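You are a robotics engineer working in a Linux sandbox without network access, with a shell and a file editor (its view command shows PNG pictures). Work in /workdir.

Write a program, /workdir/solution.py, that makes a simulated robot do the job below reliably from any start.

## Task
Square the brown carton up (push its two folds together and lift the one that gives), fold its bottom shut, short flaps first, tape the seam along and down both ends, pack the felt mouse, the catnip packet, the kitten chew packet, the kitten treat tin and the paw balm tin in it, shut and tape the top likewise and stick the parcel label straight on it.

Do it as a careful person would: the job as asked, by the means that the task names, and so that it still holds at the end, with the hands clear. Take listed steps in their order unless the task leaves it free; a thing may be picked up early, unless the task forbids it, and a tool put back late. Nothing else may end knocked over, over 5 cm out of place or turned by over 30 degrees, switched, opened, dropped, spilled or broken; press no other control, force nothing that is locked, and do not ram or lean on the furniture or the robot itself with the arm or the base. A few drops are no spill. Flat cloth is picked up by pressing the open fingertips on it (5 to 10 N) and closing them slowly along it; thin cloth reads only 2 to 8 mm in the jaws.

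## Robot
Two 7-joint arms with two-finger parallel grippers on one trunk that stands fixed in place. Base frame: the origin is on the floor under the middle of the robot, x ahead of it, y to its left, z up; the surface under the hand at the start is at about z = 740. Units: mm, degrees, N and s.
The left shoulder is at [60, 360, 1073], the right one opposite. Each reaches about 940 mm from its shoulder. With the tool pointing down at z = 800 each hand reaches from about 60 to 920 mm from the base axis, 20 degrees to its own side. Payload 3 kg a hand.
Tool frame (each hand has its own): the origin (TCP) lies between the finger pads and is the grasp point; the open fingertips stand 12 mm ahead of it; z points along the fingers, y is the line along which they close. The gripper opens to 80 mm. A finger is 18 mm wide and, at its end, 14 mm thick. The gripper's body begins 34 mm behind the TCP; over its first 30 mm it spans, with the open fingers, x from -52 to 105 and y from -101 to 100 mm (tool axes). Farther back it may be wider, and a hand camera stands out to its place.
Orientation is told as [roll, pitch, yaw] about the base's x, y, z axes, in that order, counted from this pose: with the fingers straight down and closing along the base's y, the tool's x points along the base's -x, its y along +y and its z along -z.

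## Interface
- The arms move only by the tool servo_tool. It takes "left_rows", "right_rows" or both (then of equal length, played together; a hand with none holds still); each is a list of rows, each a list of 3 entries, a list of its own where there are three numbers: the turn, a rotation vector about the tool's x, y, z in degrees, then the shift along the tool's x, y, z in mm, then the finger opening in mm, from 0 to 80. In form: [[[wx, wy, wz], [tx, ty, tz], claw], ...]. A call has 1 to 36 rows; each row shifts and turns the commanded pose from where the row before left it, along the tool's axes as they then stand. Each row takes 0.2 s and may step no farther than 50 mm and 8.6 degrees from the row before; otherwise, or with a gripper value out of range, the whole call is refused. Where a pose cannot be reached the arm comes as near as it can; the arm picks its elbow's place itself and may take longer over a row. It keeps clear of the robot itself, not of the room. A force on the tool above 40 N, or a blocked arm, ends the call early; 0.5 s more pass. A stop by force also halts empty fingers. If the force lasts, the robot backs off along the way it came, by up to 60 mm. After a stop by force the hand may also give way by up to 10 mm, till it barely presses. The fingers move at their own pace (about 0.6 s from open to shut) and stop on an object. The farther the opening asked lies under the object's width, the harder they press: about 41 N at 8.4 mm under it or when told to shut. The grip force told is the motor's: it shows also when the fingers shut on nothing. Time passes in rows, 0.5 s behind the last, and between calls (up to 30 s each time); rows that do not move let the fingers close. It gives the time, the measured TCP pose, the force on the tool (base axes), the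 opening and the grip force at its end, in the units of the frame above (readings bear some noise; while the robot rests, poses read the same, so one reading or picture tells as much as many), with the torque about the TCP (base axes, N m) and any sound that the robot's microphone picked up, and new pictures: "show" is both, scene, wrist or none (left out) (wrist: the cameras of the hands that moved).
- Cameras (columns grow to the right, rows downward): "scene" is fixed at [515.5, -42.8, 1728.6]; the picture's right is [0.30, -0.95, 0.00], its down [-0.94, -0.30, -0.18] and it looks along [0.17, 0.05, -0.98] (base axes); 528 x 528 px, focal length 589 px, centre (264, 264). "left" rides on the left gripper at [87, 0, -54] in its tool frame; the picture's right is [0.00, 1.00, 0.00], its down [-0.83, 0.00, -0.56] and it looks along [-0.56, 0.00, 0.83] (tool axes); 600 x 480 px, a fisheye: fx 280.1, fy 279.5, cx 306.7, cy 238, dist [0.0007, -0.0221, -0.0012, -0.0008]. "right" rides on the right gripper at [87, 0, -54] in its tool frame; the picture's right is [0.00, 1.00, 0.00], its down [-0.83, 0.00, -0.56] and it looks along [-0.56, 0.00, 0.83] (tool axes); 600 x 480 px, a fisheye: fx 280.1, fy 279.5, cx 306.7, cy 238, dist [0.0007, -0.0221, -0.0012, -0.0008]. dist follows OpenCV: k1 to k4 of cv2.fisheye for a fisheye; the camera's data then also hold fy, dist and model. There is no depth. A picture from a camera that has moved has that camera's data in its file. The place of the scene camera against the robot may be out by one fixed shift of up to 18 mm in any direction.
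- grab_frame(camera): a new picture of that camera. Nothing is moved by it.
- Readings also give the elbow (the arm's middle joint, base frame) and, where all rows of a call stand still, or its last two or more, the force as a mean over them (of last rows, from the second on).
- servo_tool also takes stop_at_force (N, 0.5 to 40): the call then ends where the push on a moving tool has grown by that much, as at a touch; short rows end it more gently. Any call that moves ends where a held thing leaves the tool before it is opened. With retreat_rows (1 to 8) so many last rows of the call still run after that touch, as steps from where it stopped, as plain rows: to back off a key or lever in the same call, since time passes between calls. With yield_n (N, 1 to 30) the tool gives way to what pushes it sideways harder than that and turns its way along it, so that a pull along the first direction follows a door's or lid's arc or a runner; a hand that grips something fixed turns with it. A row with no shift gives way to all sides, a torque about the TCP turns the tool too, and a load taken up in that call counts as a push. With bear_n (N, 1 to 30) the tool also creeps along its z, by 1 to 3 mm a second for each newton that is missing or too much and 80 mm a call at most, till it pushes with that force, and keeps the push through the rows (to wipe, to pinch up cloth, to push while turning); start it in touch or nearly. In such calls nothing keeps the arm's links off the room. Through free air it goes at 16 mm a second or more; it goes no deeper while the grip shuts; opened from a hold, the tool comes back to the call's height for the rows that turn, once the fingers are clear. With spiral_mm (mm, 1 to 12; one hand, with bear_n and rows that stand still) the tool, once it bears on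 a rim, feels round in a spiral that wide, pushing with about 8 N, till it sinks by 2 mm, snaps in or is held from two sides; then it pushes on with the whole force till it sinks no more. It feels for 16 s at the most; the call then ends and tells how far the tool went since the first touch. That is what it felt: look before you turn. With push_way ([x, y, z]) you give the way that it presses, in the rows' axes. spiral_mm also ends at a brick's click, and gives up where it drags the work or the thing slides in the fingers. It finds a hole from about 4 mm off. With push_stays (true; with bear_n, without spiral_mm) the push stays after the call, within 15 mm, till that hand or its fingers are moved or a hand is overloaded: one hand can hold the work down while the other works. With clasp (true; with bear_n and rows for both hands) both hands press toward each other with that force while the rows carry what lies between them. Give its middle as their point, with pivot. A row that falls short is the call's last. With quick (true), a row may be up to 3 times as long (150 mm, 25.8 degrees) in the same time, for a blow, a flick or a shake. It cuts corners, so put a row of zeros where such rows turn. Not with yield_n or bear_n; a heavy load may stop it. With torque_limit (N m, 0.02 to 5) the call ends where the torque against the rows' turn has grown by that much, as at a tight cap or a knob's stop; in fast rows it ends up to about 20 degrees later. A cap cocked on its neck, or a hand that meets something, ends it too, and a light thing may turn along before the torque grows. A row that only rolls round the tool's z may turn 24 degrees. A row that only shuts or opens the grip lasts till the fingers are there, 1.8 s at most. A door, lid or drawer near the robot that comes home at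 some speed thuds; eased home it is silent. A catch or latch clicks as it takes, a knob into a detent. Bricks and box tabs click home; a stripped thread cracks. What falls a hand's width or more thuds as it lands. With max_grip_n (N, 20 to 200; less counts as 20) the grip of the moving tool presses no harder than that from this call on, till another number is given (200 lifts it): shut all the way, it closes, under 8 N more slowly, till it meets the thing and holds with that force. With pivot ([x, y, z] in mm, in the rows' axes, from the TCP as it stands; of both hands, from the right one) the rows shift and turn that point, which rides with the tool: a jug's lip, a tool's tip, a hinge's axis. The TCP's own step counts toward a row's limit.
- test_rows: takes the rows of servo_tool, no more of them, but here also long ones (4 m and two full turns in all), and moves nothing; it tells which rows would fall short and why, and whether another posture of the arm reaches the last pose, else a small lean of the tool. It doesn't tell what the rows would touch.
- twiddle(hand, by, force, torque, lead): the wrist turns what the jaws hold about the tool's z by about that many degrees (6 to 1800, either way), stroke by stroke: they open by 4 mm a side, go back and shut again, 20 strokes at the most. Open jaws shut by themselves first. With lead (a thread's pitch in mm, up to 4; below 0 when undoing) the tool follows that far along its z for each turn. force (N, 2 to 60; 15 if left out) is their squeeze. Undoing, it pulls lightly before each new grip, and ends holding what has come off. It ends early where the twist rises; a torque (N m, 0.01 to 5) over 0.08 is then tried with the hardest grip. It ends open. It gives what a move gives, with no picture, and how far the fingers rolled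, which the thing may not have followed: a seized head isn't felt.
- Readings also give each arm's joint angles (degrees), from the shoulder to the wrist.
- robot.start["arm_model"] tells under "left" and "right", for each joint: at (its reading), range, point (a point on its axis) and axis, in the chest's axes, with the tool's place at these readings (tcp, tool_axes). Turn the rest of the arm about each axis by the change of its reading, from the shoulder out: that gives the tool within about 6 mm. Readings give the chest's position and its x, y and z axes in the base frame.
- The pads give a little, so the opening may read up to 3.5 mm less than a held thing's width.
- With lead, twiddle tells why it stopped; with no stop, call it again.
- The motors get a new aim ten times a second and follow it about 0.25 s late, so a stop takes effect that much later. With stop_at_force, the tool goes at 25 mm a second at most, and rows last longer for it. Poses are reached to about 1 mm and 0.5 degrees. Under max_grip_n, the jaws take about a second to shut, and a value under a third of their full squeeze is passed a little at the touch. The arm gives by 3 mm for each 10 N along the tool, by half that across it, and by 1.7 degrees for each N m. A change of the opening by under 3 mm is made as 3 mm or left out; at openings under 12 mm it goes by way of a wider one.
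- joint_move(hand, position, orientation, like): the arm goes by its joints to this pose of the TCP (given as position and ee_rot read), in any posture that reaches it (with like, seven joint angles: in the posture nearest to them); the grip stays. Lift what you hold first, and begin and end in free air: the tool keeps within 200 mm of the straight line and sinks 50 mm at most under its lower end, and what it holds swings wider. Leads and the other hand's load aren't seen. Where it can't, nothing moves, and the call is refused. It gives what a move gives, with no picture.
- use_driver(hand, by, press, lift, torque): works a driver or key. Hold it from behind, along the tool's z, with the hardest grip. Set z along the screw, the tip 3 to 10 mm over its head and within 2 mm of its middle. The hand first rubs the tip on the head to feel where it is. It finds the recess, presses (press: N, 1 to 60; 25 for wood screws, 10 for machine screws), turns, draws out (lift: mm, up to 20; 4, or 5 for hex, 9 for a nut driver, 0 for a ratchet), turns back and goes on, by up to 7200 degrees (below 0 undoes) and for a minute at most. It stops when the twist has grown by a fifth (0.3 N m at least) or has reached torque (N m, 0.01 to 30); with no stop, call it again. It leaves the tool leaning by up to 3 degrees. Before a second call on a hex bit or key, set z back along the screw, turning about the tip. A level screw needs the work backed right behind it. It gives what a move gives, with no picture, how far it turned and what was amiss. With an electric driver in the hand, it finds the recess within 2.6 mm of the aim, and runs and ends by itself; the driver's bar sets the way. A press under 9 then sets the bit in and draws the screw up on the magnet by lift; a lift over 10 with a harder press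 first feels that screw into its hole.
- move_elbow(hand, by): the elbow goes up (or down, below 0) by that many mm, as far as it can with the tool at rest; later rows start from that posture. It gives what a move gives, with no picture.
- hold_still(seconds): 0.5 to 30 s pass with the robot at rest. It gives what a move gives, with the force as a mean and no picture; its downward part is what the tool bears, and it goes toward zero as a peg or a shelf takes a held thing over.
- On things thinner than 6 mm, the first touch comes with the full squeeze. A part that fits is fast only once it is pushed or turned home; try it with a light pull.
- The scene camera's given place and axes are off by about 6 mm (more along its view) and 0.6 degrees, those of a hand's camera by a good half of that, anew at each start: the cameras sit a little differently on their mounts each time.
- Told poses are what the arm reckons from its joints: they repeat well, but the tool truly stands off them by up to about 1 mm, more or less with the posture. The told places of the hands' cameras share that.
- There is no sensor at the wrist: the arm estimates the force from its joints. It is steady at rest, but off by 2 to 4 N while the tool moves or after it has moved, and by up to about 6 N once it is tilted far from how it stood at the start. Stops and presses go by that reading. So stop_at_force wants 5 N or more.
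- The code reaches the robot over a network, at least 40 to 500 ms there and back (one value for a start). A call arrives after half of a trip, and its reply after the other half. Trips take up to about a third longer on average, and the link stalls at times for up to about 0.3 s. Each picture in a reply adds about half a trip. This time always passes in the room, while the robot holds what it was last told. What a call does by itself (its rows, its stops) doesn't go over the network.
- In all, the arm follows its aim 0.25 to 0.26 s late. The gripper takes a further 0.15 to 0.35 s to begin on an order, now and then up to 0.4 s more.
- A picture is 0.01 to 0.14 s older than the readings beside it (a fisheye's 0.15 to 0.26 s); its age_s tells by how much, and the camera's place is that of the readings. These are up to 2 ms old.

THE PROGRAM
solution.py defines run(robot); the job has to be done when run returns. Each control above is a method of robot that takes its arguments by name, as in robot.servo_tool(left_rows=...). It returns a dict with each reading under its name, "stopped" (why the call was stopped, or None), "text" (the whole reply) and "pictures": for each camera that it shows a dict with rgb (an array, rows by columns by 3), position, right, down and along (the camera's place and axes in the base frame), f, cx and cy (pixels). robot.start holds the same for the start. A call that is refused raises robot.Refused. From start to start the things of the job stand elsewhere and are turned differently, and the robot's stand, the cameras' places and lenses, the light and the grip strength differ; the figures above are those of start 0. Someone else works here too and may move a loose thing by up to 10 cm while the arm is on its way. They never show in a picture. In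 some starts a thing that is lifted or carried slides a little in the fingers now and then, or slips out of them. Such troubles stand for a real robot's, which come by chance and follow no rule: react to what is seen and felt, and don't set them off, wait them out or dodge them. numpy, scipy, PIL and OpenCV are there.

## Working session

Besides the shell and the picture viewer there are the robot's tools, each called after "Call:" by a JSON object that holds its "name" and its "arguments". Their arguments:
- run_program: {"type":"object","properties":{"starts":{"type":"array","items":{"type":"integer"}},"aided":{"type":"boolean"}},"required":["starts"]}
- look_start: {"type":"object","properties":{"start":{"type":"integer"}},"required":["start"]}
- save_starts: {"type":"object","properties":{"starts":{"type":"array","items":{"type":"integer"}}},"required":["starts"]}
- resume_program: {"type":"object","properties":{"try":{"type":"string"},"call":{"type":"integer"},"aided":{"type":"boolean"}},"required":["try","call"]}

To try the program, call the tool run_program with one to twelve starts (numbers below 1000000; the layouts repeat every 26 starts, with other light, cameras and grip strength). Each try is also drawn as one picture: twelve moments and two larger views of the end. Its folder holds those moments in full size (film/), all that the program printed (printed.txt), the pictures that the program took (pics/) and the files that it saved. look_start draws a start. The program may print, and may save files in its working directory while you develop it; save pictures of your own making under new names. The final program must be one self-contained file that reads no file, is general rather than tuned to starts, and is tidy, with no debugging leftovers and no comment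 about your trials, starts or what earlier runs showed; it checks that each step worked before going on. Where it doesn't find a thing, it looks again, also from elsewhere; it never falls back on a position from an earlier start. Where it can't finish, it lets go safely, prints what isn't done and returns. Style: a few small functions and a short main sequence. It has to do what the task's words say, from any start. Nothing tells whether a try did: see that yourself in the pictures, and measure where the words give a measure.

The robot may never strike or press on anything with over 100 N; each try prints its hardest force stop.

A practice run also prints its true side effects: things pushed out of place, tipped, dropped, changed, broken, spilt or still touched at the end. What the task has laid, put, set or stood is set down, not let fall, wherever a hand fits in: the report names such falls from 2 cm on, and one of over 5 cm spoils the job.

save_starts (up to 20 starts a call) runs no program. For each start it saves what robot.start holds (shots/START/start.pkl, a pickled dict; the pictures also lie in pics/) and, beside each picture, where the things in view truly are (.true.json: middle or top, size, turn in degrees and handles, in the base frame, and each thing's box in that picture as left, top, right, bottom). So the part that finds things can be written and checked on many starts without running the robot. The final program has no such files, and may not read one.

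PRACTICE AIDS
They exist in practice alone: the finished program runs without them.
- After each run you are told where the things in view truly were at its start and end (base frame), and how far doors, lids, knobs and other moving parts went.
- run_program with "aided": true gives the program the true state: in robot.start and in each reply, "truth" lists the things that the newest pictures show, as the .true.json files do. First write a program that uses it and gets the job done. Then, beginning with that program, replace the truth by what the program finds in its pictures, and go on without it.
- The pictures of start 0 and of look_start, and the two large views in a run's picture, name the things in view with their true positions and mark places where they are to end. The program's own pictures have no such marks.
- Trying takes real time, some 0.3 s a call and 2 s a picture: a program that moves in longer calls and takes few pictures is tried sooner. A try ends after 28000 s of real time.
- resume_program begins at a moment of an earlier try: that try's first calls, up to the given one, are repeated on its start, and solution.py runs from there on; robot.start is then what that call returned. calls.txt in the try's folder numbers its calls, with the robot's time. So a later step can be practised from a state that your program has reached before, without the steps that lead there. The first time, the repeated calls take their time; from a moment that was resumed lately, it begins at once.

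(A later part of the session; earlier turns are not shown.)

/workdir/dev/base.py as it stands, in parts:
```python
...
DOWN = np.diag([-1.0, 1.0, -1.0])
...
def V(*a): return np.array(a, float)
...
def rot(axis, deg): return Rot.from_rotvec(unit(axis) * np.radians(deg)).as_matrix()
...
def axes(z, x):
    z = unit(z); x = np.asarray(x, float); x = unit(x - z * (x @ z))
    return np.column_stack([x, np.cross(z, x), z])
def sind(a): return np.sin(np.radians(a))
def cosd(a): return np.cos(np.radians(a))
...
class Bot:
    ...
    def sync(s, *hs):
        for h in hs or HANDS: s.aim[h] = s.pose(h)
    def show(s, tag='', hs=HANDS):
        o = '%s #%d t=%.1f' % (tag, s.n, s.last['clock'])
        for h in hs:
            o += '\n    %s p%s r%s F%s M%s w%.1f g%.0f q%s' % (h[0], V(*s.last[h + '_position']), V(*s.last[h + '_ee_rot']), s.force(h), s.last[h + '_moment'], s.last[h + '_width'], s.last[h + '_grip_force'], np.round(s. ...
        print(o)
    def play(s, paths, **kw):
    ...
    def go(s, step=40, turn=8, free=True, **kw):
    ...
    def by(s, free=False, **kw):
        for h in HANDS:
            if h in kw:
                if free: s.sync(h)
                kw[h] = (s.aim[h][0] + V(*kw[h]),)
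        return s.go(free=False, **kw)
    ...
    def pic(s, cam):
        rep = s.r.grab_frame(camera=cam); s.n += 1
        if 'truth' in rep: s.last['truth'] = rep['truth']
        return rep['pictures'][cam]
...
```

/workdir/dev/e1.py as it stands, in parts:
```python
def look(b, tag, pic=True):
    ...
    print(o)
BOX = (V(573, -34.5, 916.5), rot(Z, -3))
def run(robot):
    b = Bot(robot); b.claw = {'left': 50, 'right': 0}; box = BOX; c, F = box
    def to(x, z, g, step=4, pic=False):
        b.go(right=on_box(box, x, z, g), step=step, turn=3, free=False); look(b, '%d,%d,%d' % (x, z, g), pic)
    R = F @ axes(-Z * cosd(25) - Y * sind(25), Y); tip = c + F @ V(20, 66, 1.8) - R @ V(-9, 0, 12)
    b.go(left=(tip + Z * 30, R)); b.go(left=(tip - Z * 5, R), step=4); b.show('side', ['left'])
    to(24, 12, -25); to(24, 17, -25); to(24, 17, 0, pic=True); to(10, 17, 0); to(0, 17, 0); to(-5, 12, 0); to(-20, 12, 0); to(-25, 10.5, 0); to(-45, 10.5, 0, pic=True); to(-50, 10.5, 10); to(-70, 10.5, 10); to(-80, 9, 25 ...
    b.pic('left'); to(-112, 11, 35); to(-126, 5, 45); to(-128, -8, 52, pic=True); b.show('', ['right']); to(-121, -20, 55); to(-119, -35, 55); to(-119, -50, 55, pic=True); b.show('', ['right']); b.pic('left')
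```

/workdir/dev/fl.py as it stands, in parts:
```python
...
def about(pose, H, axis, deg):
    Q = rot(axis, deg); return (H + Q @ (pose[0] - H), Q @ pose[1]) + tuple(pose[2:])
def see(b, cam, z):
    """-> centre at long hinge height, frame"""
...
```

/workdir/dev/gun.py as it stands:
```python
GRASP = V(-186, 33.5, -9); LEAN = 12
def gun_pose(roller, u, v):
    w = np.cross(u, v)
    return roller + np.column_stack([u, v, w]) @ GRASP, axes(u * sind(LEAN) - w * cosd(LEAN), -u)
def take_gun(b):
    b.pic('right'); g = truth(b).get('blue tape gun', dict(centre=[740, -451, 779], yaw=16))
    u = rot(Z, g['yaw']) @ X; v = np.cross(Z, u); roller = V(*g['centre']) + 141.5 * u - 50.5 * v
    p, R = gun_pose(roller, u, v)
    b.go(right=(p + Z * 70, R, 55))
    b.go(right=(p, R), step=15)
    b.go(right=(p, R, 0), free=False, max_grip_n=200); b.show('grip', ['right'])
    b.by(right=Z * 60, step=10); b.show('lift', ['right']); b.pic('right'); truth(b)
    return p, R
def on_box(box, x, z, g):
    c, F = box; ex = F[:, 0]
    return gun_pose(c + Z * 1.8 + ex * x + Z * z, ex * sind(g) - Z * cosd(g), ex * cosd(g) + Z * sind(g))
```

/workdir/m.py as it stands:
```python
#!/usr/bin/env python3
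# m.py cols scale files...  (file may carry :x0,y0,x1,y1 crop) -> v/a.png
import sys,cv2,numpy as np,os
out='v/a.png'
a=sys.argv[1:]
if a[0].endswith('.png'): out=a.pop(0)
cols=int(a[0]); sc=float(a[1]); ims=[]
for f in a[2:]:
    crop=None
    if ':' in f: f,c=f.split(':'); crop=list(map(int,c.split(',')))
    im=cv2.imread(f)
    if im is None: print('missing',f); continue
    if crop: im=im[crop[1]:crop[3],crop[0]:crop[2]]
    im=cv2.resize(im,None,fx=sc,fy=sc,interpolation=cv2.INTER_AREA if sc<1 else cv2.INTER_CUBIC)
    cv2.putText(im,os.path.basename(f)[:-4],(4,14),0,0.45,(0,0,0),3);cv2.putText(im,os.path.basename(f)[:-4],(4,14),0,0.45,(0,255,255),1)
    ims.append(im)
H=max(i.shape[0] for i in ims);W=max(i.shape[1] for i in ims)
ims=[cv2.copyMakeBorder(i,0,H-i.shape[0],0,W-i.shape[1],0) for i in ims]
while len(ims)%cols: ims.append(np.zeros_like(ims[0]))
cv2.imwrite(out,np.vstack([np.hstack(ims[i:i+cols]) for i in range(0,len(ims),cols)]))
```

Call:
{"name": "resume_program", "arguments": {"try": "026_start104", "call": 107, "aided": true}}

```text
start 104: the program ran to its end; ended at 273 s after 28 calls; force stops 0; side effects: gift back bottom is still touched; gift gun is still touched; picture: runs/028_start104/film.png
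truly, at the start (base frame, mm): brown carton middle [666.0, -18.0, 742.0], turned -90.0 degrees; felt mouse middle [661.0, 173.0, 762.0], turned 0.0 degrees; brown carton inside top [627.0, -18.0, 828.0], turned -90.0 degrees; catnip packet middle [836.0, 313.0, 766.0], turned -88.0 degrees; kitten chew packet middle [752.0, 315.0, 767.0], turned -93.0 degrees; kitten treat tin middle [836.0, 193.0, 771.0], turned -90.0 degrees; paw balm tin middle [756.0, 215.0, 764.0], turned -90.0 degrees; parcel label middle [583.0, 297.0, 825.0], turned -90.0 degrees; label feeder middle [609.0, 297.0, 787.0], turned -90.0 degrees; goods board middle [700.0, 255.0, 745.0], turned -90.0 degrees; brown carton back bottom flap middle [576.0, -188.0, 752.0], turned to 0.0 degrees (shut 90.0, open 0.0); brown carton front bottom flap middle [577.0, -18.0, 742.0], turned to 0.0 degrees (shut 90.0, open 0.0); brown carton left bottom flap middle [581.0, 7.0, 749.0], turned to 0.0 degrees (shut 90.0, open 0.0); brown carton back wall middle [665.0, -188.0, 752.0], turned to 178.0 degrees (shut 90.0, open 0.0); brown carton left wall middle [666.0, 7.0, 749.0], turned to 2.0 degrees (shut 90.0, open 0.0); tea towel middle [450.0, 702.0, 882.0], its own corners [[283.0, 815.0, 880.0], [285.0, 811.0, 882.0], [292.0, 812.0, 883.0], [296.0, 812.0, 886.0]], 27% lying open
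truly, at the end (base frame, mm): brown carton middle [566.0, -122.0, 871.0], turned -3.0 degrees; felt mouse middle [661.0, 173.0, 762.0], turned 0.0 degrees; brown carton inside top [570.0, -36.0, 911.0], turned -3.0 degrees; catnip packet middle [836.0, 313.0, 766.0], turned -88.0 degrees; kitten chew packet middle [752.0, 315.0, 767.0], turned -93.0 degrees; kitten treat tin middle [836.0, 193.0, 771.0], turned -90.0 degrees; paw balm tin middle [756.0, 215.0, 764.0], turned -90.0 degrees; parcel label middle [583.0, 297.0, 825.0], turned -90.0 degrees; brown carton back bottom flap middle [579.0, 8.0, 917.0], turned to 90.2 degrees (shut 90.0, open 0.0); brown carton back wall middle [581.0, 51.0, 871.0], turned to 92.3 degrees (shut 90.0, open 0.0); blue tape gun middle [365.0, -27.0, 980.0], turned -5.0 degrees; brown carton right bottom flap middle [642.0, -38.0, 913.0], turned to 90.0 degrees (shut 90.0, open 0.0); brown carton left bottom flap middle [505.0, -34.0, 913.0], turned to 90.0 degrees (shut 90.0, open 0.0); brown carton front bottom flap middle [568.0, -79.0, 917.0], turned to 90.2 degrees (shut 90.0, open 0.0); brown carton back top flap middle [581.0, 51.0, 783.0], turned to -0.8 degrees (shut 90.0, open 0.0); brown carton left wall middle [462.0, -30.0, 871.0], turned to 87.7 degrees (shut 90.0, open 0.0)
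truly, parts that move: brown carton back bottom flap turns from 90 (shut) to 0 (open) degrees: 0 at the start, 0 to 90.3 on the way, 90.2 at the end; brown carton front bottom flap turns from 90 (shut) to 0 (open) degrees: 0 at the start, 0 to 90.3 on the way, 90.2 at the end; brown carton left bottom flap turns from 90 (shut) to 0 (open) degrees: 0 at the start, 0 to 90 on the way, 90 at the end; brown carton back wall turns from 90 (shut) to 0 (open) degrees: 178 at the start, 92.3 to 178 on the way, 92.3 at the end; brown carton left wall turns from 90 (shut) to 0 (open) degrees: 2 at the start, 2 to 87.7 on the way, 87.7 at the end; brown carton right bottom flap turns from 90 (shut) to 0 (open) degrees: 90 at the start, 90 to 90 on the way, 90 at the end; brown carton left top flap turns from 90 (shut) to 0 (open) degrees: 0 at the start, 0 to 0 on the way, 0 at the end; brown carton right wall turns from 90 (shut) to 0 (open) degrees: 87.7 at the start, 87.7 to 87.7 on the way, 87.7 at the end
]
24,12,-25 #3 roller[25.4 -1.2 10.9] F[ 3.9 -0.4  6.2] M[-0.1, 0.18, -0.04] w22.3 L[-10.1   1.3  26.7]
24,17,-25 #4 roller[24.5 -1.1 12.7] F[ 0.2  1.  -0.3] M[-0.57, -0.04, 0.05] w22.0 L[-9.8  1.4 26.7]
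24,17,0 #5 roller[23.2 -0.4 13. ] F[ 1.4  0.5 -3.3] M[-0.23, 0.1, 0.24] w22.0 L[-9.   0.8 26. ] dG[ 0.3 -0.3  0.8]
10,17,0 #7 roller[ 9.8 -1.2 12.3] F[ 0.9  1.7 -2.9] M[-0.32, 0.1, 0.12] w22.0 L[-9.6  1.1 27.1]
0,17,0 #8 roller[ 0.2 -1.5 12.3] F[ 0.2  0.6 -2.2] M[-0.33, 0.03, -0.04] w22.0 L[-9.2  0.8 26.2]
   #9 NOTE heard: rip
-5,12,0 #9 roller[-3.8 -1.2 12.5] F[ 3.2  0.7 10.1] M[-0.5, 0.21, 0.3] w22.0 L[-8.8  0.5 26.3]
-20,12,0 #10 roller[-18.9  -1.   12.4] F[ 1.4  0.5 10. ] M[-0.2, 0.12, -0.12] w22.0 L[-8.   0.3 25.6]
   #11 NOTE heard: rip
-25,10,0 #11 roller[-23.9  -0.6  12.3] F[ 1.4  0.9 13.4] M[-0.24, 0.11, 0.01] w22.0 L[-8.2  0.6 25.9]
   #12 NOTE heard: rip
-45,10,0 #12 roller[-43.6  -0.5  12.3] F[ 2.3  0.4 13.6] M[-0.36, 0.11, 0.04] w22.0 L[-8.2  0.3 25.9] dG[0.9 0.4 1.1]
-50,10,10 #14 roller[-47.9   0.3  12.3] F[ 1.5  0.2 16.1] M[-0.27, 0.05, 0.15] w22.0 L[-7.5  0.4 25.5]
   #15 NOTE heard: rip
-70,10,10 #15 roller[-63.6   0.1  12. ] F[ 1.3 -0.2 15.2] M[-0.4, -0.37, -0.08] w22.0 L[-8.1  0.9 25.7]
-80,9,25 #16 roller[-74.6   0.8   9.9] F[ 0.7 -0.3  8.2] M[-0.28, -0.78, 0.19] w22.6 L[-8.2  0.6 26.2]
   #17 NOTE heard: rip
-100,9,25 #17 roller[-94.5   0.1   9.4] F[1.6 1.4 6.3] M[-0.18, -0.69, 0.05] w22.6 L[-8.1  0.3 25.8] dG[-1.5  2.1  1.2]
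   #20 NOTE heard: rip
-112,11,35 #20 roller[-108.9   -1.3    8. ] F[1.5 0.5 3.2] M[-0.3, -0.45, 0.24] w22.6 L[-7.6  0.1 25.5]
-126,5,45 #21 roller[-124.2   -1.6    2.3] F[-3.3  1.2  6.6] M[-0.47, -0.28, 0.01] w22.9 L[-7.9  0.5 26.3]
-128,-8,52 #22 roller[-127.3   -1.1  -14.3] F[-1.1  1.  -1.5] M[-0.48, 0.19, -0.01] w22.6 L[-8.3  0.1 26.4] dG[ 1.2 -1.5  1.4]
 #23 t=265.3
    r p[ 318.8  -13.4 1043.3] r[ 80.7  36.3 -17.8] F[-1.1  1.  -1.5] M[-0.48, 0.19, -0.01] w22.6 g20 q[  6. -34.  39. 169. 138.  66. -12.]
-121,-20,55 #24 roller[-121.7   -2.3  -26.9] F[-2.9  3.8 -0.1] M[-0.49, 0.52, 0.03] w22.6 L[-4.9 -0.2 25.6]
   #25 NOTE heard: rip
-119,-35,55 #25 roller[-120.8   -3.2  -42.3] F[-3.2  1.9 -0.4] M[-0.37, 0.57, -0.1] w22.6 L[-5.   0.  25.8]
-119,-50,55 #26 roller[-120.    -2.1  -58.3] F[-2.2  1.5 -3.1] M[-0.23, 0.65, 0.03] w22.6 L[-4.6 -0.4 25. ] dG[ 0.1 -1.5  1.8]
 #27 t=271.3
    r p[320.2 -13.9 993.7] r[ 81.4  33.9 -17.6] F[-2.2  1.5 -3.1] M[-0.23, 0.65, 0.03] w22.6 g21 q[  1. -22.  43. 169. 141.  70. -27.]
```

```bash
cd /workdir && tail -2 runs/028_start104/calls.txt; python3 - <<'EOF'
s=open('/workdir/dev/e1.py').read()
s=s[:s.index("    R = F @ axes")]+'''    for x, z, g in ((-121, -58, 55), (-123, -58, 48), (-124, -58, 42), (-125, -58, 36), (-127, -58, 30), (-130, -58, 24), (-135, -60, 18), (-160, -60, 18)): to(x, z, g, pic=g in (42, 30, 18))
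    to(-170, 40, 10, 20); b.go(right=on_box(box, -60, 140, 0)); b.by(right=-Y * 200)
    b.by(left=Z * 30, step=10, free=True)
    for p, R in (((0, 20, 130), DOWN), ((-170, 0, 60), rot(Y, -15) @ DOWN), ((60, 200, 90), axes(-Z, Y))):
        b.go(left=(c + V(*p), R)); b.pic('left')
    b.pic('scene')
'''
open('/workdir/dev/e1.py','w').write(s)
EOF
cat dev/base.py dev/sq.py dev/fl.py dev/gun.py dev/e1.py > solution.py
```

```text
134 271.8 s grab_frame
135 272.4 s grab_frame
```

Call:
{"name": "resume_program", "arguments": {"try": "028_start104", "call": 135, "aided": true}}

```text
start 104: the program ran to its end; ended at 309 s after 23 calls; force stops 0; side effects: gift gun is still touched; picture: runs/029_start104/film.png
truly, at the start (base frame, mm): brown carton middle [666.0, -18.0, 742.0], turned -90.0 degrees; felt mouse middle [661.0, 173.0, 762.0], turned 0.0 degrees; brown carton inside top [627.0, -18.0, 828.0], turned -90.0 degrees; catnip packet middle [836.0, 313.0, 766.0], turned -88.0 degrees; kitten chew packet middle [752.0, 315.0, 767.0], turned -93.0 degrees; kitten treat tin middle [836.0, 193.0, 771.0], turned -90.0 degrees; paw balm tin middle [756.0, 215.0, 764.0], turned -90.0 degrees; parcel label middle [583.0, 297.0, 825.0], turned -90.0 degrees; label feeder middle [609.0, 297.0, 787.0], turned -90.0 degrees; goods board middle [700.0, 255.0, 745.0], turned -90.0 degrees; brown carton back bottom flap middle [576.0, -188.0, 752.0], turned to 0.0 degrees (shut 90.0, open 0.0); brown carton front bottom flap middle [577.0, -18.0, 742.0], turned to 0.0 degrees (shut 90.0, open 0.0); brown carton left bottom flap middle [581.0, 7.0, 749.0], turned to 0.0 degrees (shut 90.0, open 0.0); brown carton back wall middle [665.0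, -188.0, 752.0], turned to 178.0 degrees (shut 90.0, open 0.0); brown carton left wall middle [666.0, 7.0, 749.0], turned to 2.0 degrees (shut 90.0, open 0.0); tea towel middle [450.0, 702.0, 882.0], its own corners [[283.0, 815.0, 880.0], [285.0, 811.0, 882.0], [292.0, 812.0, 883.0], [296.0, 812.0, 886.0]], 27% lying open
truly, at the end (base frame, mm): brown carton middle [566.0, -121.0, 871.0], turned -3.0 degrees; felt mouse middle [661.0, 173.0, 762.0], turned 0.0 degrees; brown carton inside top [571.0, -34.0, 911.0], turned -3.0 degrees; catnip packet middle [836.0, 313.0, 766.0], turned -88.0 degrees; kitten chew packet middle [752.0, 315.0, 767.0], turned -93.0 degrees; kitten treat tin middle [836.0, 193.0, 771.0], turned -90.0 degrees; paw balm tin middle [756.0, 215.0, 764.0], turned -90.0 degrees; parcel label middle [583.0, 297.0, 825.0], turned -90.0 degrees; blue tape gun middle [564.0, -235.0, 1198.0], turned -107.0 degrees; brown carton back wall middle [581.0, 52.0, 871.0], turned to 92.2 degrees (shut 90.0, open 0.0); brown carton back bottom flap middle [579.0, 9.0, 917.0], turned to 90.2 degrees (shut 90.0, open 0.0); brown carton right bottom flap middle [642.0, -37.0, 913.0], turned to 89.9 degrees (shut 90.0, open 0.0); brown carton right wall middle [685.0, -40.0, 871.0], turned to 87.8 degrees (shut 90.0, open 0.0); brown carton left bottom flap middle [505.0, -33.0, 913.0], turned to 89.9 degrees (shut 90.0, open 0.0); label feeder middle [609.0, 297.0, 787.0], turned -90.0 degrees; brown carton back top flap middle [581.0, 52.0, 783.0], turned to -0.0 degrees (shut 90.0, open 0.0)
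truly, parts that move: brown carton back bottom flap turns from 90 (shut) to 0 (open) degrees: 0 at the start, 0 to 90.3 on the way, 90.2 at the end; brown carton front bottom flap turns from 90 (shut) to 0 (open) degrees: 0 at the start, 0 to 90.3 on the way, 90.2 at the end; brown carton left bottom flap turns from 90 (shut) to 0 (open) degrees: 0 at the start, 0 to 90 on the way, 89.9 at the end; brown carton back wall turns from 90 (shut) to 0 (open) degrees: 178 at the start, 92.2 to 178 on the way, 92.2 at the end; brown carton left wall turns from 90 (shut) to 0 (open) degrees: 2 at the start, 2 to 87.8 on the way, 87.8 at the end; brown carton right bottom flap turns from 90 (shut) to 0 (open) degrees: 90 at the start, 89.9 to 90 on the way, 89.9 at the end; brown carton back top flap turns from 90 (shut) to 0 (open) degrees: -0.3 at the start, -0.9 to -0 on the way, -0 at the end; brown carton left top flap turns from 90 (shut) to 0 (open) degrees: 0 at the start, 0 to 0 on the way, 0 at the end
-121,-58,55 #1 roller[-119.4    0.1  -56.2] F[-2.3  0.1 -1.3] M[-0.54, 0.51, -0.05] w22.9 L[-5.   0.  25.7]
-123,-58,48 #2 roller[-120.7    1.   -55. ] F[-0.7  2.9 -2.9] M[-0.43, 0.21, -0.18] w22.9 L[-5.3  0.4 26.2]
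-124,-58,42 #3 roller[-120.7    0.9  -55.6] F[-0.4  1.1 -2.4] M[-0.38, 0.24, -0.15] w22.9 L[-5.1  0.1 26.1] dG[ 0.5 -2.   2.5]
-125,-58,36 #5 roller[-122.2    0.9  -55.4] F[ 1.2  1.  -1.1] M[-0.54, 0.24, 0.11] w22.9 L[-5.3  0.2 26.5]
-127,-58,30 #6 roller[-128.     1.1  -55. ] F[-7.   1.3  3.6] M[-0.61, 0.6, -0.14] w22.9 L[-4.  -0.5 25.2] dG[ 0.9 -2.6  2.8]
-130,-58,24 #8 roller[-132.     1.9  -53.3] F[-10.    2.5   8.2] M[-0.54, 0.55, -0.17] w23.2 L[-4.   0.2 25.6]
-135,-60,18 #9 roller[-137.     2.9  -53.1] F[-8.4  1.8 13.3] M[-0.42, 0.75, 0.1] w24.2 L[-2.3 -1.5 23.8] dG[ 0.8 -5.2  2.7]
-160,-60,18 #11 roller[-158.     1.4  -58. ] F[-0.7  2.8 -2.2] M[-0.35, 0.04, -0.04] w22.9 L[-4.7 -0.2 25.9] dG[ 1.1 -1.5  1.8]
   #13 NOTE heard: snap
-170,40,10 #13 roller[-168.1    0.2   41.8] F[ 0.1  1.3 -3.2] M[-0.31, 0.05, -0.11] w22.0 L[-5.1  0.  26.3]
```

```bash
cd /workdir && ls runs/029_start104/pics | grep png | tr '\n' ' '; ./m.py 3 1.0 $(ls runs/029_start104/pics/*_left.png | tail -3) $(ls runs/029_start104/pics/*_scene.png | tail -3)
```

```text
177_left.png 182_scene.png 185_scene.png 188_scene.png 190_scene.png 196_left.png 198_left.png 201_left.png 202_scene.png 
```

View /workdir/v/a.png

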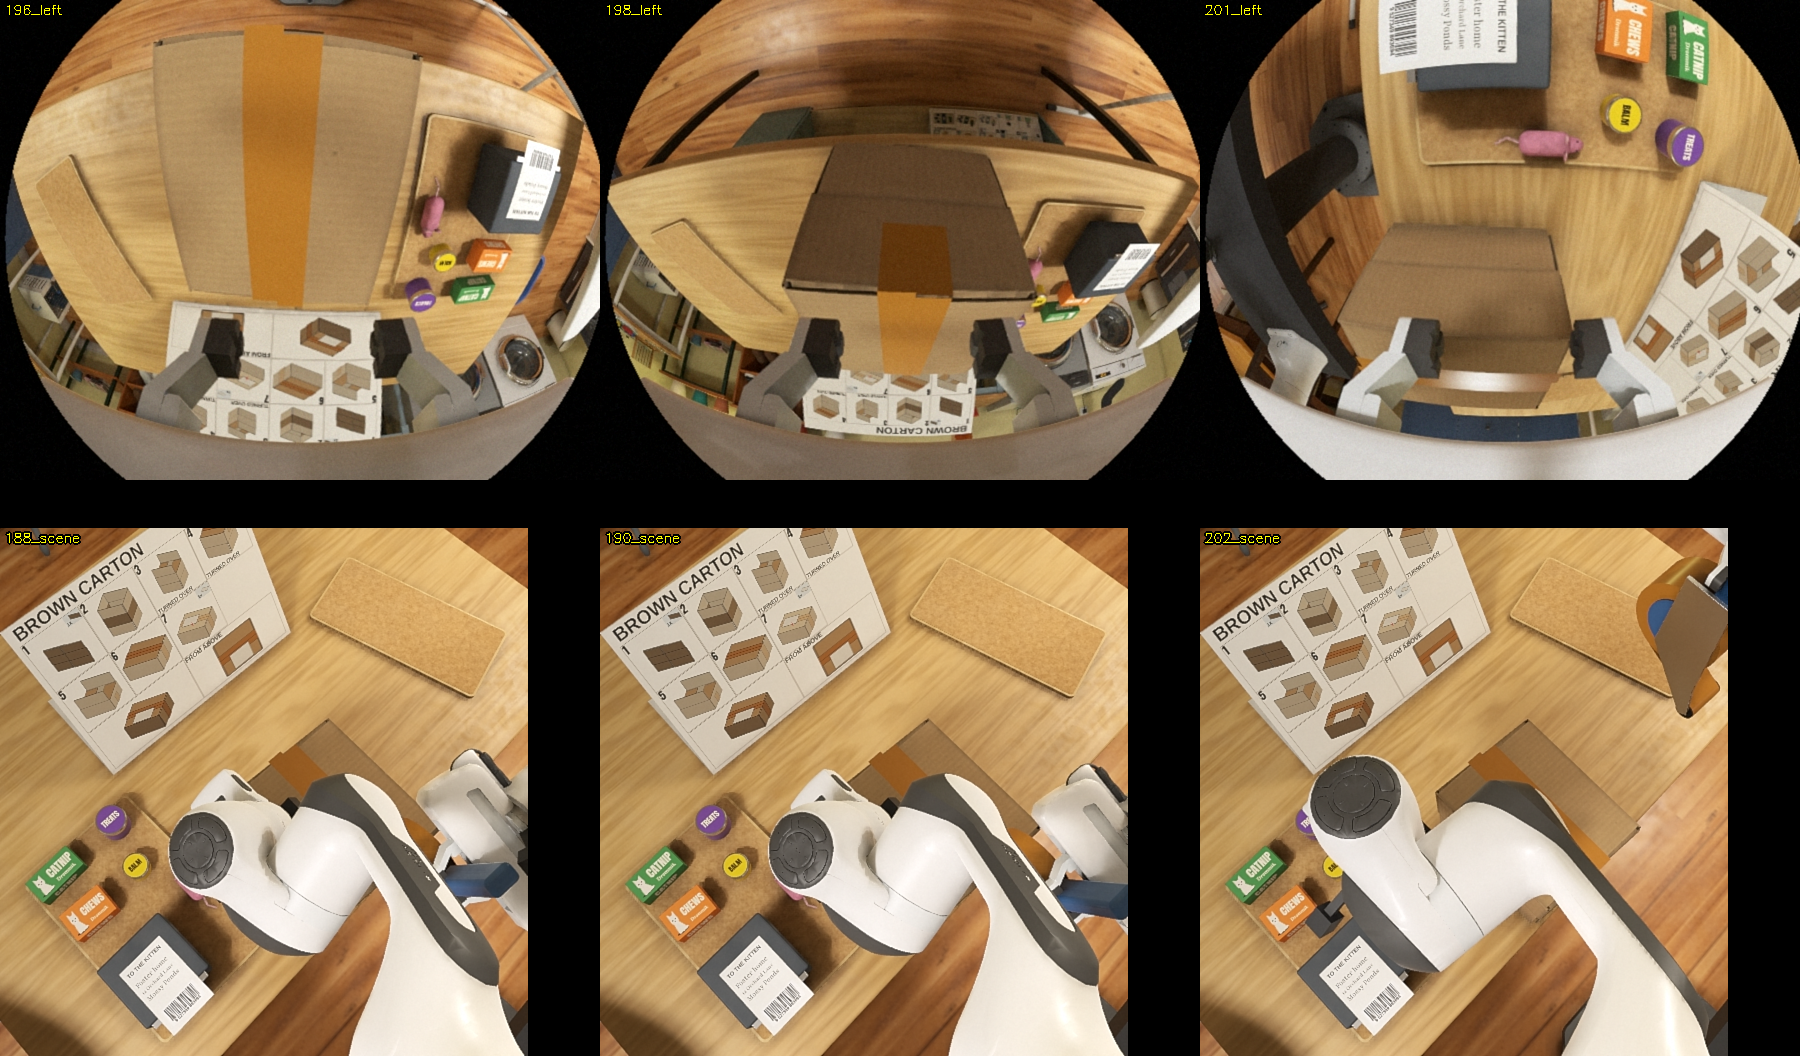

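```bash
cd /workdir
python3 - <<'EOF'
s=open('/workdir/dev/e1.py').read()
s=s[:s.index("BOX = ")]+'''BOX = (V(582, -36.5, 916.5), rot(Z, -3))
def run(robot):
    global BOX
    b = Bot(robot); b.claw = {'left': 50, 'right': 0}
    b.by(right=X * 20 + Z * 150); b.by(right=-Y * 250)
    b.by(left=Z * 3, step=3)
    P0 = b.aim['left']; c = BOX[0]
    b.play({'left': [about((P0[0], P0[1]), c, Z, -40 * k / 20)[0:2] for k in range(1, 21)]}); b.by(left=V(20, -20, 0), step=5); b.by(left=-Z * 2); b.show('', ['left'])
    BOX = box = see(b, 'scene', 916.5); box = (box[0], box[1] @ rot(Z, -2))
    def to(x, z, g, step=4, pic=False):
        b.go(right=on_box(box, x, z, g), step=step, turn=6, free=False); look(b, '%d,%d,%d' % (x, z, g), pic)
    b.sync('right'); W = 126
    to(170, 60, -30, 40); to(145, -60, -45, 20)
    for g, z in ((-45, -60), (-60, -45), (-75, -30)):
        to(W + 8, z, g); to(W - 10, z, g); to(W - 10, z + 15, g, pic=True); b.show('', ['right'])
    to(W + 8, -15, -60)
'''
open('/workdir/dev/e1.py','w').write(s)
EOF
cat dev/base.py dev/sq.py dev/fl.py dev/gun.py dev/e1.py > solution.py
```

```text
(no output)
```

Call:
{"name": "resume_program", "arguments": {"try": "025_start104", "call": 77, "aided": true}}

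```text
start 104: the program ran to its end; ended at 219 s after 22 calls; force stops 0; side effects: gift back bottom is still touched; gift front bottom is still touched; gift gun is still touched; picture: runs/030_start104/film.png
truly, at the start (base frame, mm): brown carton middle [666.0, -18.0, 742.0], turned -90.0 degrees; felt mouse middle [661.0, 173.0, 762.0], turned 0.0 degrees; brown carton inside top [627.0, -18.0, 828.0], turned -90.0 degrees; catnip packet middle [836.0, 313.0, 766.0], turned -88.0 degrees; kitten chew packet middle [752.0, 315.0, 767.0], turned -93.0 degrees; kitten treat tin middle [836.0, 193.0, 771.0], turned -90.0 degrees; paw balm tin middle [756.0, 215.0, 764.0], turned -90.0 degrees; parcel label middle [583.0, 297.0, 825.0], turned -90.0 degrees; label feeder middle [609.0, 297.0, 787.0], turned -90.0 degrees; goods board middle [700.0, 255.0, 745.0], turned -90.0 degrees; brown carton back bottom flap middle [576.0, -188.0, 752.0], turned to 0.0 degrees (shut 90.0, open 0.0); brown carton front bottom flap middle [577.0, -18.0, 742.0], turned to 0.0 degrees (shut 90.0, open 0.0); brown carton left bottom flap middle [581.0, 7.0, 749.0], turned to 0.0 degrees (shut 90.0, open 0.0); brown carton back wall middle [665.0, -188.0, 752.0], turned to 178.0 degrees (shut 90.0, open 0.0); brown carton left wall middle [666.0, 7.0, 749.0], turned to 2.0 degrees (shut 90.0, open 0.0); tea towel middle [450.0, 702.0, 882.0], its own corners [[283.0, 815.0, 880.0], [285.0, 811.0, 882.0], [292.0, 812.0, 883.0], [296.0, 812.0, 886.0]], 27% lying open
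truly, at the end (base frame, mm): brown carton middle [597.0, -106.0, 871.0], turned -11.0 degrees; felt mouse middle [661.0, 173.0, 762.0], turned 0.0 degrees; brown carton inside top [613.0, -21.0, 910.0], turned -11.0 degrees; catnip packet middle [836.0, 313.0, 766.0], turned -88.0 degrees; kitten chew packet middle [752.0, 315.0, 767.0], turned -93.0 degrees; kitten treat tin middle [836.0, 193.0, 771.0], turned -90.0 degrees; paw balm tin middle [756.0, 215.0, 764.0], turned -90.0 degrees; parcel label middle [583.0, 297.0, 825.0], turned -90.0 degrees; brown carton left bottom flap middle [548.0, -10.0, 913.0], turned to 90.0 degrees (shut 90.0, open 0.0); brown carton front bottom flap middle [605.0, -64.0, 917.0], turned to 90.3 degrees (shut 90.0, open 0.0); blue tape gun middle [857.0, -92.0, 928.0], turned 164.0 degrees; brown carton left wall middle [506.0, -1.0, 871.0], turned to 87.8 degrees (shut 90.0, open 0.0); brown carton back bottom flap middle [627.0, 21.0, 916.0], turned to 90.3 degrees (shut 90.0, open 0.0); brown carton back wall middle [636.0, 63.0, 870.0], turned to 92.2 degrees (shut 90.0, open 0.0); brown carton right bottom flap middle [684.0, -33.0, 913.0], turned to 90.0 degrees (shut 90.0, open 0.0); brown carton left top flap middle [506.0, -1.0, 786.0], turned to -0.5 degrees (shut 90.0, open 0.0)
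truly, parts that move: brown carton back bottom flap turns from 90 (shut) to 0 (open) degrees: 0 at the start, 0 to 90.3 on the way, 90.3 at the end; brown carton front bottom flap turns from 90 (shut) to 0 (open) degrees: 0 at the start, 0 to 90.3 on the way, 90.3 at the end; brown carton left bottom flap turns from 90 (shut) to 0 (open) degrees: 0 at the start, 0 to 90 on the way, 90 at the end; brown carton back wall turns from 90 (shut) to 0 (open) degrees: 178 at the start, 92.2 to 178 on the way, 92.2 at the end; brown carton left wall turns from 90 (shut) to 0 (open) degrees: 2 at the start, 2 to 87.8 on the way, 87.8 at the end; brown carton right bottom flap turns from 90 (shut) to 0 (open) degrees: 90 at the start, 90 to 90 on the way, 90 at the end; brown carton left top flap turns from 90 (shut) to 0 (open) degrees: 0 at the start, -0.5 to 0 on the way, -0.5 at the end
 5.0 mm and 1.0 degrees)
116,-45,-45 #12 roller[125.9 -16.8 -31.4] F[ 2.7  1.2 -2.6] M[-0.5, -0.56, 0.13] w22.0 L[-9.   2.3 22.5] dG[1.8 0.7 0. ]
 #13 t=206.2
    r p[ 878.4  -85.8 1009. ] r[ -76.    49.  -174.6] F[ 2.7  1.2 -2.6] M[-0.5, -0.56, 0.13] w22.0 g21 q[  2.  77.  17.  28.  67.  73. 119.]
   #14 NOTE right hand out of reach, approached as far as the arm can: row 2 (row 2: joint 7 at its end (1 is at the shoulder); short by 5.0 mm and 1.0 degrees)
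134,-45,-60 #14 roller[123.4 -15.3 -31.7] F[ 5.1  0.2 -1.9] M[-0.43, -0.65, 0.28] w22.3 L[-9.1  2.1 23.6]
   #15 NOTE right hand out of reach, approached as far as the arm can: row 2 (row 2: joint 7 at its end (1 is at the shoulder); short by 5.0 mm and 1.0 degrees)
116,-45,-60 #15 roller[121.4 -15.4 -33.9] F[ 4.4  1.2 -2.2] M[-0.51, -0.64, 0.14] w22.6 L[-8.3  1.4 22.4]
   #16 NOTE right hand out of reach, approached as far as the arm can: row 2 (row 2: joint 7 at its end (1 is at the shoulder); short by 5.0 mm and 1.0 degrees)
116,-30,-60 #16 roller[119.4 -14.3 -35.2] F[ 3.8 -0.1 -1.8] M[-0.6, -0.72, 0.15] w22.9 L[-7.7  0.9 21.8] dG[1.2 3.4 0.4]
 #17 t=210.9
    r p[877.3 -85.8 998.6] r[ -77.5   46.6 -176.5] F[ 3.8 -0.1 -1.8] M[-0.6, -0.72, 0.15] w22.9 g21 q[  6.  74.   1.  32.  84.  76. 118.]
   #18 NOTE right hand out of reach, approached as far as the arm can: row 9 (row 9: joint 7 at its end (1 is at the shoulder); short by 3.0 mm and 1.0 degrees)
134,-30,-75 #18 roller[109.6 -11.8 -38.9] F[ 5.8 -0.1 -1.7] M[-0.49, -0.78, 0.2] w24.8 L[-8.4  1.2 22.7]
   #19 NOTE right hand out of reach, approached as far as the arm can: row 3 (row 3: joint 7 at its end (1 is at the shoulder); short by 3.0 mm and 1.0 degrees)
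116,-30,-75 #19 roller[105.  -11.  -39.8] F[ 5.3  0.3 -1.6] M[-0.64, -0.84, 0.01] w25.7 L[-7.9  0.6 21.7]
   #20 NOTE right hand out of reach, approached as far as the arm can: row 1 (row 1: joint 7 at its end (1 is at the shoulder); short by 3.0 mm and 1.0 degrees)
116,-15,-75 #20 roller[104.3 -10.7 -40.2] F[ 6.2 -0.3 -2.6] M[-0.66, -0.87, 0.2] w26.0 L[-8.5  1.3 22.7] dG[-1.  10.5  0.4]
 #21 t=217.0
    r p[872.7 -87.4 977.7] r[-80.5  41.1 179.8] F[ 6.2 -0.3 -2.6] M[-0.66, -0.87, 0.2] w26.0 g21 q[  6.  71.   3.  41.  85.  74. 118.]
   #22 NOTE right hand out of reach, approached as far as the arm can: row 1 (row 1: joint 7 at its end (1 is at the shoulder); short by 4.0 mm and 1.0 degrees)
134,-15,-60 #22 roller[104.3 -10.3 -40.2] F[ 5.7 -0.2 -2.7] M[-0.64, -0.83, 0.14] w26.0 L[-8.4  1.2 22.6]
```

```bash
cd /workdir && head -24 runs/030_start104/printed.txt | cut -c1-200; grep -c rip runs/030_start104/printed.txt
```

```text
 #6 t=192.4
    l p[555.   -9.3 930.3] r[ -0.3  -0.6 -43.5] F[-8.2  3.  23. ] M[0.02, 0.35, 0.07] w50.5 g2 q[ 57.  23. -21. 112.  12.  47. -14.]
 TRUE BBF:90 BW:92 C[596, -106, 871] y-11 t90 FBF:90 G[803, -299, 1154] y173 t90 LBF:90 LTF:-0 LW:88 RBF:90
    box [615.5 -21.5 870.5] -11.0 [87.7]
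   #8 NOTE right hand out of reach, approached as far as the arm can: row 6 (row 6: the arm is stretched; short by 15.0 mm and 2.0 degrees)
170,60,-30 #8 roller[168.3 -55.2  65.7] F[ 0.9  1.2 -2.7] M[-0.35, -0.02, 0.07] w22.0 L[-9.   2.4 22.2]
   #9 NOTE right hand out of reach, approached as far as the arm can: row 2 (row 2: joint 7 at its end (1 is at the shoulder); short by 9.0 mm and 1.0 degrees)
145,-60,-45 #9 roller[162.5 -48.2  45.6] F[ 0.  -0.4 -1.5] M[-0.44, -0.04, 0.0] w22.0 L[-9.1  2.6 22.8]
   #10 NOTE right hand out of reach, approached as far as the arm can: row 9 (row 9: joint 7 at its end (1 is at the shoulder); short by 5.0 mm and 1.0 degrees)
134,-60,-45 #10 roller[152.3 -38.1  23. ] F[ 0.1  0.4 -1.4] M[-0.54, -0.17, -0.06] w22.0 L[-9.1  2.3 22.3]
   #11 NOTE right hand out of reach, approached as far as the arm can: row 17 (row 17: joint 7 at its end (1 is at the shoulder); short by 5.0 mm and 1.0 degrees)
116,-60,-45 #11 roller[130.4 -20.4 -20.4] F[ 0.1  1.2 -2.1] M[-0.44, -0.28, 0.02] w22.0 L[-8.9  1.9 22.5]
   #12 NOTE right hand out of reach, approached as far as the arm can: row 5 (row 5: joint 7 at its end (1 is at the shoulder); short by 5.0 mm and 1.0 degrees)
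116,-45,-45 #12 roller[125.9 -16.8 -31.4] F[ 2.7  1.2 -2.6] M[-0.5, -0.56, 0.13] w22.0 L[-9.   2.3 22.5] dG[1.8 0.7 0. ]
 #13 t=206.2
    r p[ 878.4  -85.8 1009. ] r[ -76.    49.  -174.6] F[ 2.7  1.2 -2.6] M[-0.5, -0.56, 0.13] w22.0 g21 q[  2.  77.  17.  28.  67.  73. 119.]
   #14 NOTE right hand out of reach, approached as far as the arm can: row 2 (row 2: joint 7 at its end (1 is at the shoulder); short by 5.0 mm and 1.0 degrees)
134,-45,-60 #14 roller[123.4 -15.3 -31.7] F[ 5.1  0.2 -1.9] M[-0.43, -0.65, 0.28] w22.3 L[-9.1  2.1 23.6]
   #15 NOTE right hand out of reach, approached as far as the arm can: row 2 (row 2: joint 7 at its end (1 is at the shoulder); short by 5.0 mm and 1.0 degrees)
116,-45,-60 #15 roller[121.4 -15.4 -33.9] F[ 4.4  1.2 -2.2] M[-0.51, -0.64, 0.14] w22.6 L[-8.3  1.4 22.4]
   #16 NOTE right hand out of reach, approached as far as the arm can: row 2 (row 2: joint 7 at its end (1 is at the shoulder); short by 5.0 mm and 1.0 degrees)
116,-30,-60 #16 roller[119.4 -14.3 -35.2] F[ 3.8 -0.1 -1.8] M[-0.6, -0.72, 0.15] w22.9 L[-7.7  0.9 21.8] dG[1.2 3.4 0.4]
 #17 t=210.9
    r p[877.3 -85.8 998.6] r[ -77.5   46.6 -176.5] F[ 3.8 -0.1 -1.8] M[-0.6, -0.72, 0.15] w22.9 g21 q[  6.  74.   1.  32.  84.  76. 118.]
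0
```

```bash
cd /workdir
python3 - <<'EOF'
s=open('/workdir/dev/e1.py').read()
s=s[:s.index("BOX = ")]+'''BOX = (V(573, -34.5, 916.5), rot(Z, -3))
def run(robot):
    b = Bot(robot); b.claw = {'left': 50, 'right': 0}; box = BOX; c, F = box
    def to(x, z, g, step=4, say=True):
        b.go(right=on_box(box, x, z, g), step=step, turn=8, free=False)
        if say: look(b, '%d,%d,%d' % (x, z, g), False)
    R = F @ axes(-Z * cosd(25) - Y * sind(25), Y); tip = c + F @ V(60, 66, 1.8) - R @ V(-9, 0, 12)
    b.go(left=(tip + Z * 30, R)); b.go(left=(tip - Z * 4, R), step=4)
    for z in (25, 35, 45, 60, 80, 100): to(20, z, -10, 10, z == 25); print('z', z)
    x = -5
    for g, z in ((75, 3), (62, 3), (45, 11), (10, 15.5), (10, 14.5), (45, 3), (10, 13)):
        n = b.n; to(x, 30, g, 30, False); to(x, z, g, 4, False); to(x - 12, z, g, 3); to(x - 12, 100, g, 20, False)
        if 'snap' in b.last['text']: x -= 25
'''
open('/workdir/dev/e1.py','w').write(s)
EOF
cat dev/base.py dev/sq.py dev/fl.py dev/gun.py dev/e1.py > solution.py
```

```text
(no output)
```

Call:
{"name": "resume_program", "arguments": {"try": "026_start104", "call": 107, "aided": true}}

```text
start 104: the program ran to its end; ended at 289 s after 36 calls; force stops 0; side effects: gift back bottom is still touched; gift gun is still touched; picture: runs/031_start104/film.png
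truly, at the start (base frame, mm): brown carton middle [666.0, -18.0, 742.0], turned -90.0 degrees; felt mouse middle [661.0, 173.0, 762.0], turned 0.0 degrees; brown carton inside top [627.0, -18.0, 828.0], turned -90.0 degrees; catnip packet middle [836.0, 313.0, 766.0], turned -88.0 degrees; kitten chew packet middle [752.0, 315.0, 767.0], turned -93.0 degrees; kitten treat tin middle [836.0, 193.0, 771.0], turned -90.0 degrees; paw balm tin middle [756.0, 215.0, 764.0], turned -90.0 degrees; parcel label middle [583.0, 297.0, 825.0], turned -90.0 degrees; label feeder middle [609.0, 297.0, 787.0], turned -90.0 degrees; goods board middle [700.0, 255.0, 745.0], turned -90.0 degrees; brown carton back bottom flap middle [576.0, -188.0, 752.0], turned to 0.0 degrees (shut 90.0, open 0.0); brown carton front bottom flap middle [577.0, -18.0, 742.0], turned to 0.0 degrees (shut 90.0, open 0.0); brown carton left bottom flap middle [581.0, 7.0, 749.0], turned to 0.0 degrees (shut 90.0, open 0.0); brown carton back wall middle [665.0, -188.0, 752.0], turned to 178.0 degrees (shut 90.0, open 0.0); brown carton left wall middle [666.0, 7.0, 749.0], turned to 2.0 degrees (shut 90.0, open 0.0); tea towel middle [450.0, 702.0, 882.0], its own corners [[283.0, 815.0, 880.0], [285.0, 811.0, 882.0], [292.0, 812.0, 883.0], [296.0, 812.0, 886.0]], 27% lying open
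truly, at the end (base frame, mm): brown carton middle [565.0, -122.0, 871.0], turned -3.0 degrees; felt mouse middle [661.0, 173.0, 762.0], turned 0.0 degrees; brown carton inside top [570.0, -35.0, 911.0], turned -3.0 degrees; catnip packet middle [836.0, 313.0, 766.0], turned -88.0 degrees; kitten chew packet middle [752.0, 315.0, 767.0], turned -93.0 degrees; kitten treat tin middle [836.0, 193.0, 771.0], turned -90.0 degrees; paw balm tin middle [756.0, 215.0, 764.0], turned -90.0 degrees; parcel label middle [583.0, 297.0, 825.0], turned -90.0 degrees; brown carton back bottom flap middle [579.0, 8.0, 917.0], turned to 90.3 degrees (shut 90.0, open 0.0); blue tape gun middle [579.0, -35.0, 1161.0], turned -7.0 degrees; brown carton right bottom flap middle [642.0, -38.0, 913.0], turned to 90.0 degrees (shut 90.0, open 0.0); brown carton back wall middle [581.0, 51.0, 871.0], turned to 92.3 degrees (shut 90.0, open 0.0); brown carton front bottom flap middle [568.0, -79.0, 917.0], turned to 90.1 degrees (shut 90.0, open 0.0); brown carton left bottom flap middle [505.0, -33.0, 913.0], turned to 90.0 degrees (shut 90.0, open 0.0); brown carton back top flap middle [581.0, 51.0, 783.0], turned to -0.8 degrees (shut 90.0, open 0.0); brown carton left wall middle [462.0, -29.0, 871.0], turned to 87.7 degrees (shut 90.0, open 0.0)
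truly, parts that move: brown carton back bottom flap turns from 90 (shut) to 0 (open) degrees: 0 at the start, 0 to 90.3 on the way, 90.3 at the end; brown carton front bottom flap turns from 90 (shut) to 0 (open) degrees: 0 at the start, 0 to 90.3 on the way, 90.1 at the end; brown carton left bottom flap turns from 90 (shut) to 0 (open) degrees: 0 at the start, 0 to 90 on the way, 90 at the end; brown carton back wall turns from 90 (shut) to 0 (open) degrees: 178 at the start, 92.3 to 178 on the way, 92.3 at the end; brown carton left wall turns from 90 (shut) to 0 (open) degrees: 2 at the start, 2 to 87.7 on the way, 87.7 at the end; brown carton right bottom flap turns from 90 (shut) to 0 (open) degrees: 90 at the start, 89.9 to 90 on the way, 90 at the end; brown carton back top flap turns from 90 (shut) to 0 (open) degrees: -0.3 at the start, -0.8 to -0.2 on the way, -0.8 at the end
20,25,-10 #3 roller[21.  -1.3 21.4] F[ 0.1  0.9 -2.1] M[-0.33, -0.07, 0.09] w22.0 L[-4.2  0.8 19.6]
z 25
z 35
z 45
z 60
z 80
z 100
   #10 NOTE heard: rip
   #11 NOTE heard: rip
-17,3,75 #11 roller[-12.7  -0.1   3.9] F[-0.4  1.4  3.8] M[-0.39, -0.57, -0.07] w22.6 L[-3.7  0.3 19.3]
   #14 NOTE heard: rip
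   #15 NOTE heard: rip
-17,3,62 #15 roller[-11.6  -0.8   3.7] F[0.3 1.2 4.1] M[-0.38, -0.68, 0.05] w22.9 L[-4.8 -0.2 20. ]
   #18 NOTE heard: rip
   #19 NOTE heard: rip
-17,11,45 #19 roller[-10.8  -0.4  11.6] F[-0.2  0.2  3.9] M[-0.35, -0.73, -0.09] w22.0 L[-4.4 -0.1 19.7]
   #22 NOTE heard: rip
   #23 NOTE heard: rip
-17,15,10 #23 roller[-12.7  -0.3  14.2] F[ 2.6 -0.6  5.4] M[-0.15, -0.23, 0.25] w22.0 L[-4.3  0.  19. ]
   #26 NOTE heard: rip
   #27 NOTE heard: rip
-17,14,10 #27 roller[-12.8  -0.3  14. ] F[1.3 0.7 6.4] M[-0.24, -0.25, 0.0] w22.0 L[-4.2 -0.1 18.9]
   #30 NOTE heard: rip
-17,3,45 #31 roller[-10.9  -0.1   3.7] F[0.5 2.2 3.7] M[-0.19, -0.8, -0.02] w23.2 L[-4.3  0.3 19.1]
   #35 NOTE heard: rip
-17,13,10 #35 roller[-11.9   0.1  14. ] F[ 1.7  0.9 11. ] M[-0.39, -0.35, 0.03] w22.0 L[-3.8 -0.5 19.8]
```

```bash
cd /workdir && ls runs/031_start104/film; ./m.py 4 1.3 $(ls runs/031_start104/film/*.png | sed 's/$/:180,100,520,400/')
```

```text
00_219s.png
01_231s.png
02_231s.png
03_243s.png
04_243s.png
05_258s.png
06_258s.png
07_273s.png
08_273s.png
09_289s.png
10_289s.png
11_289s.png
```

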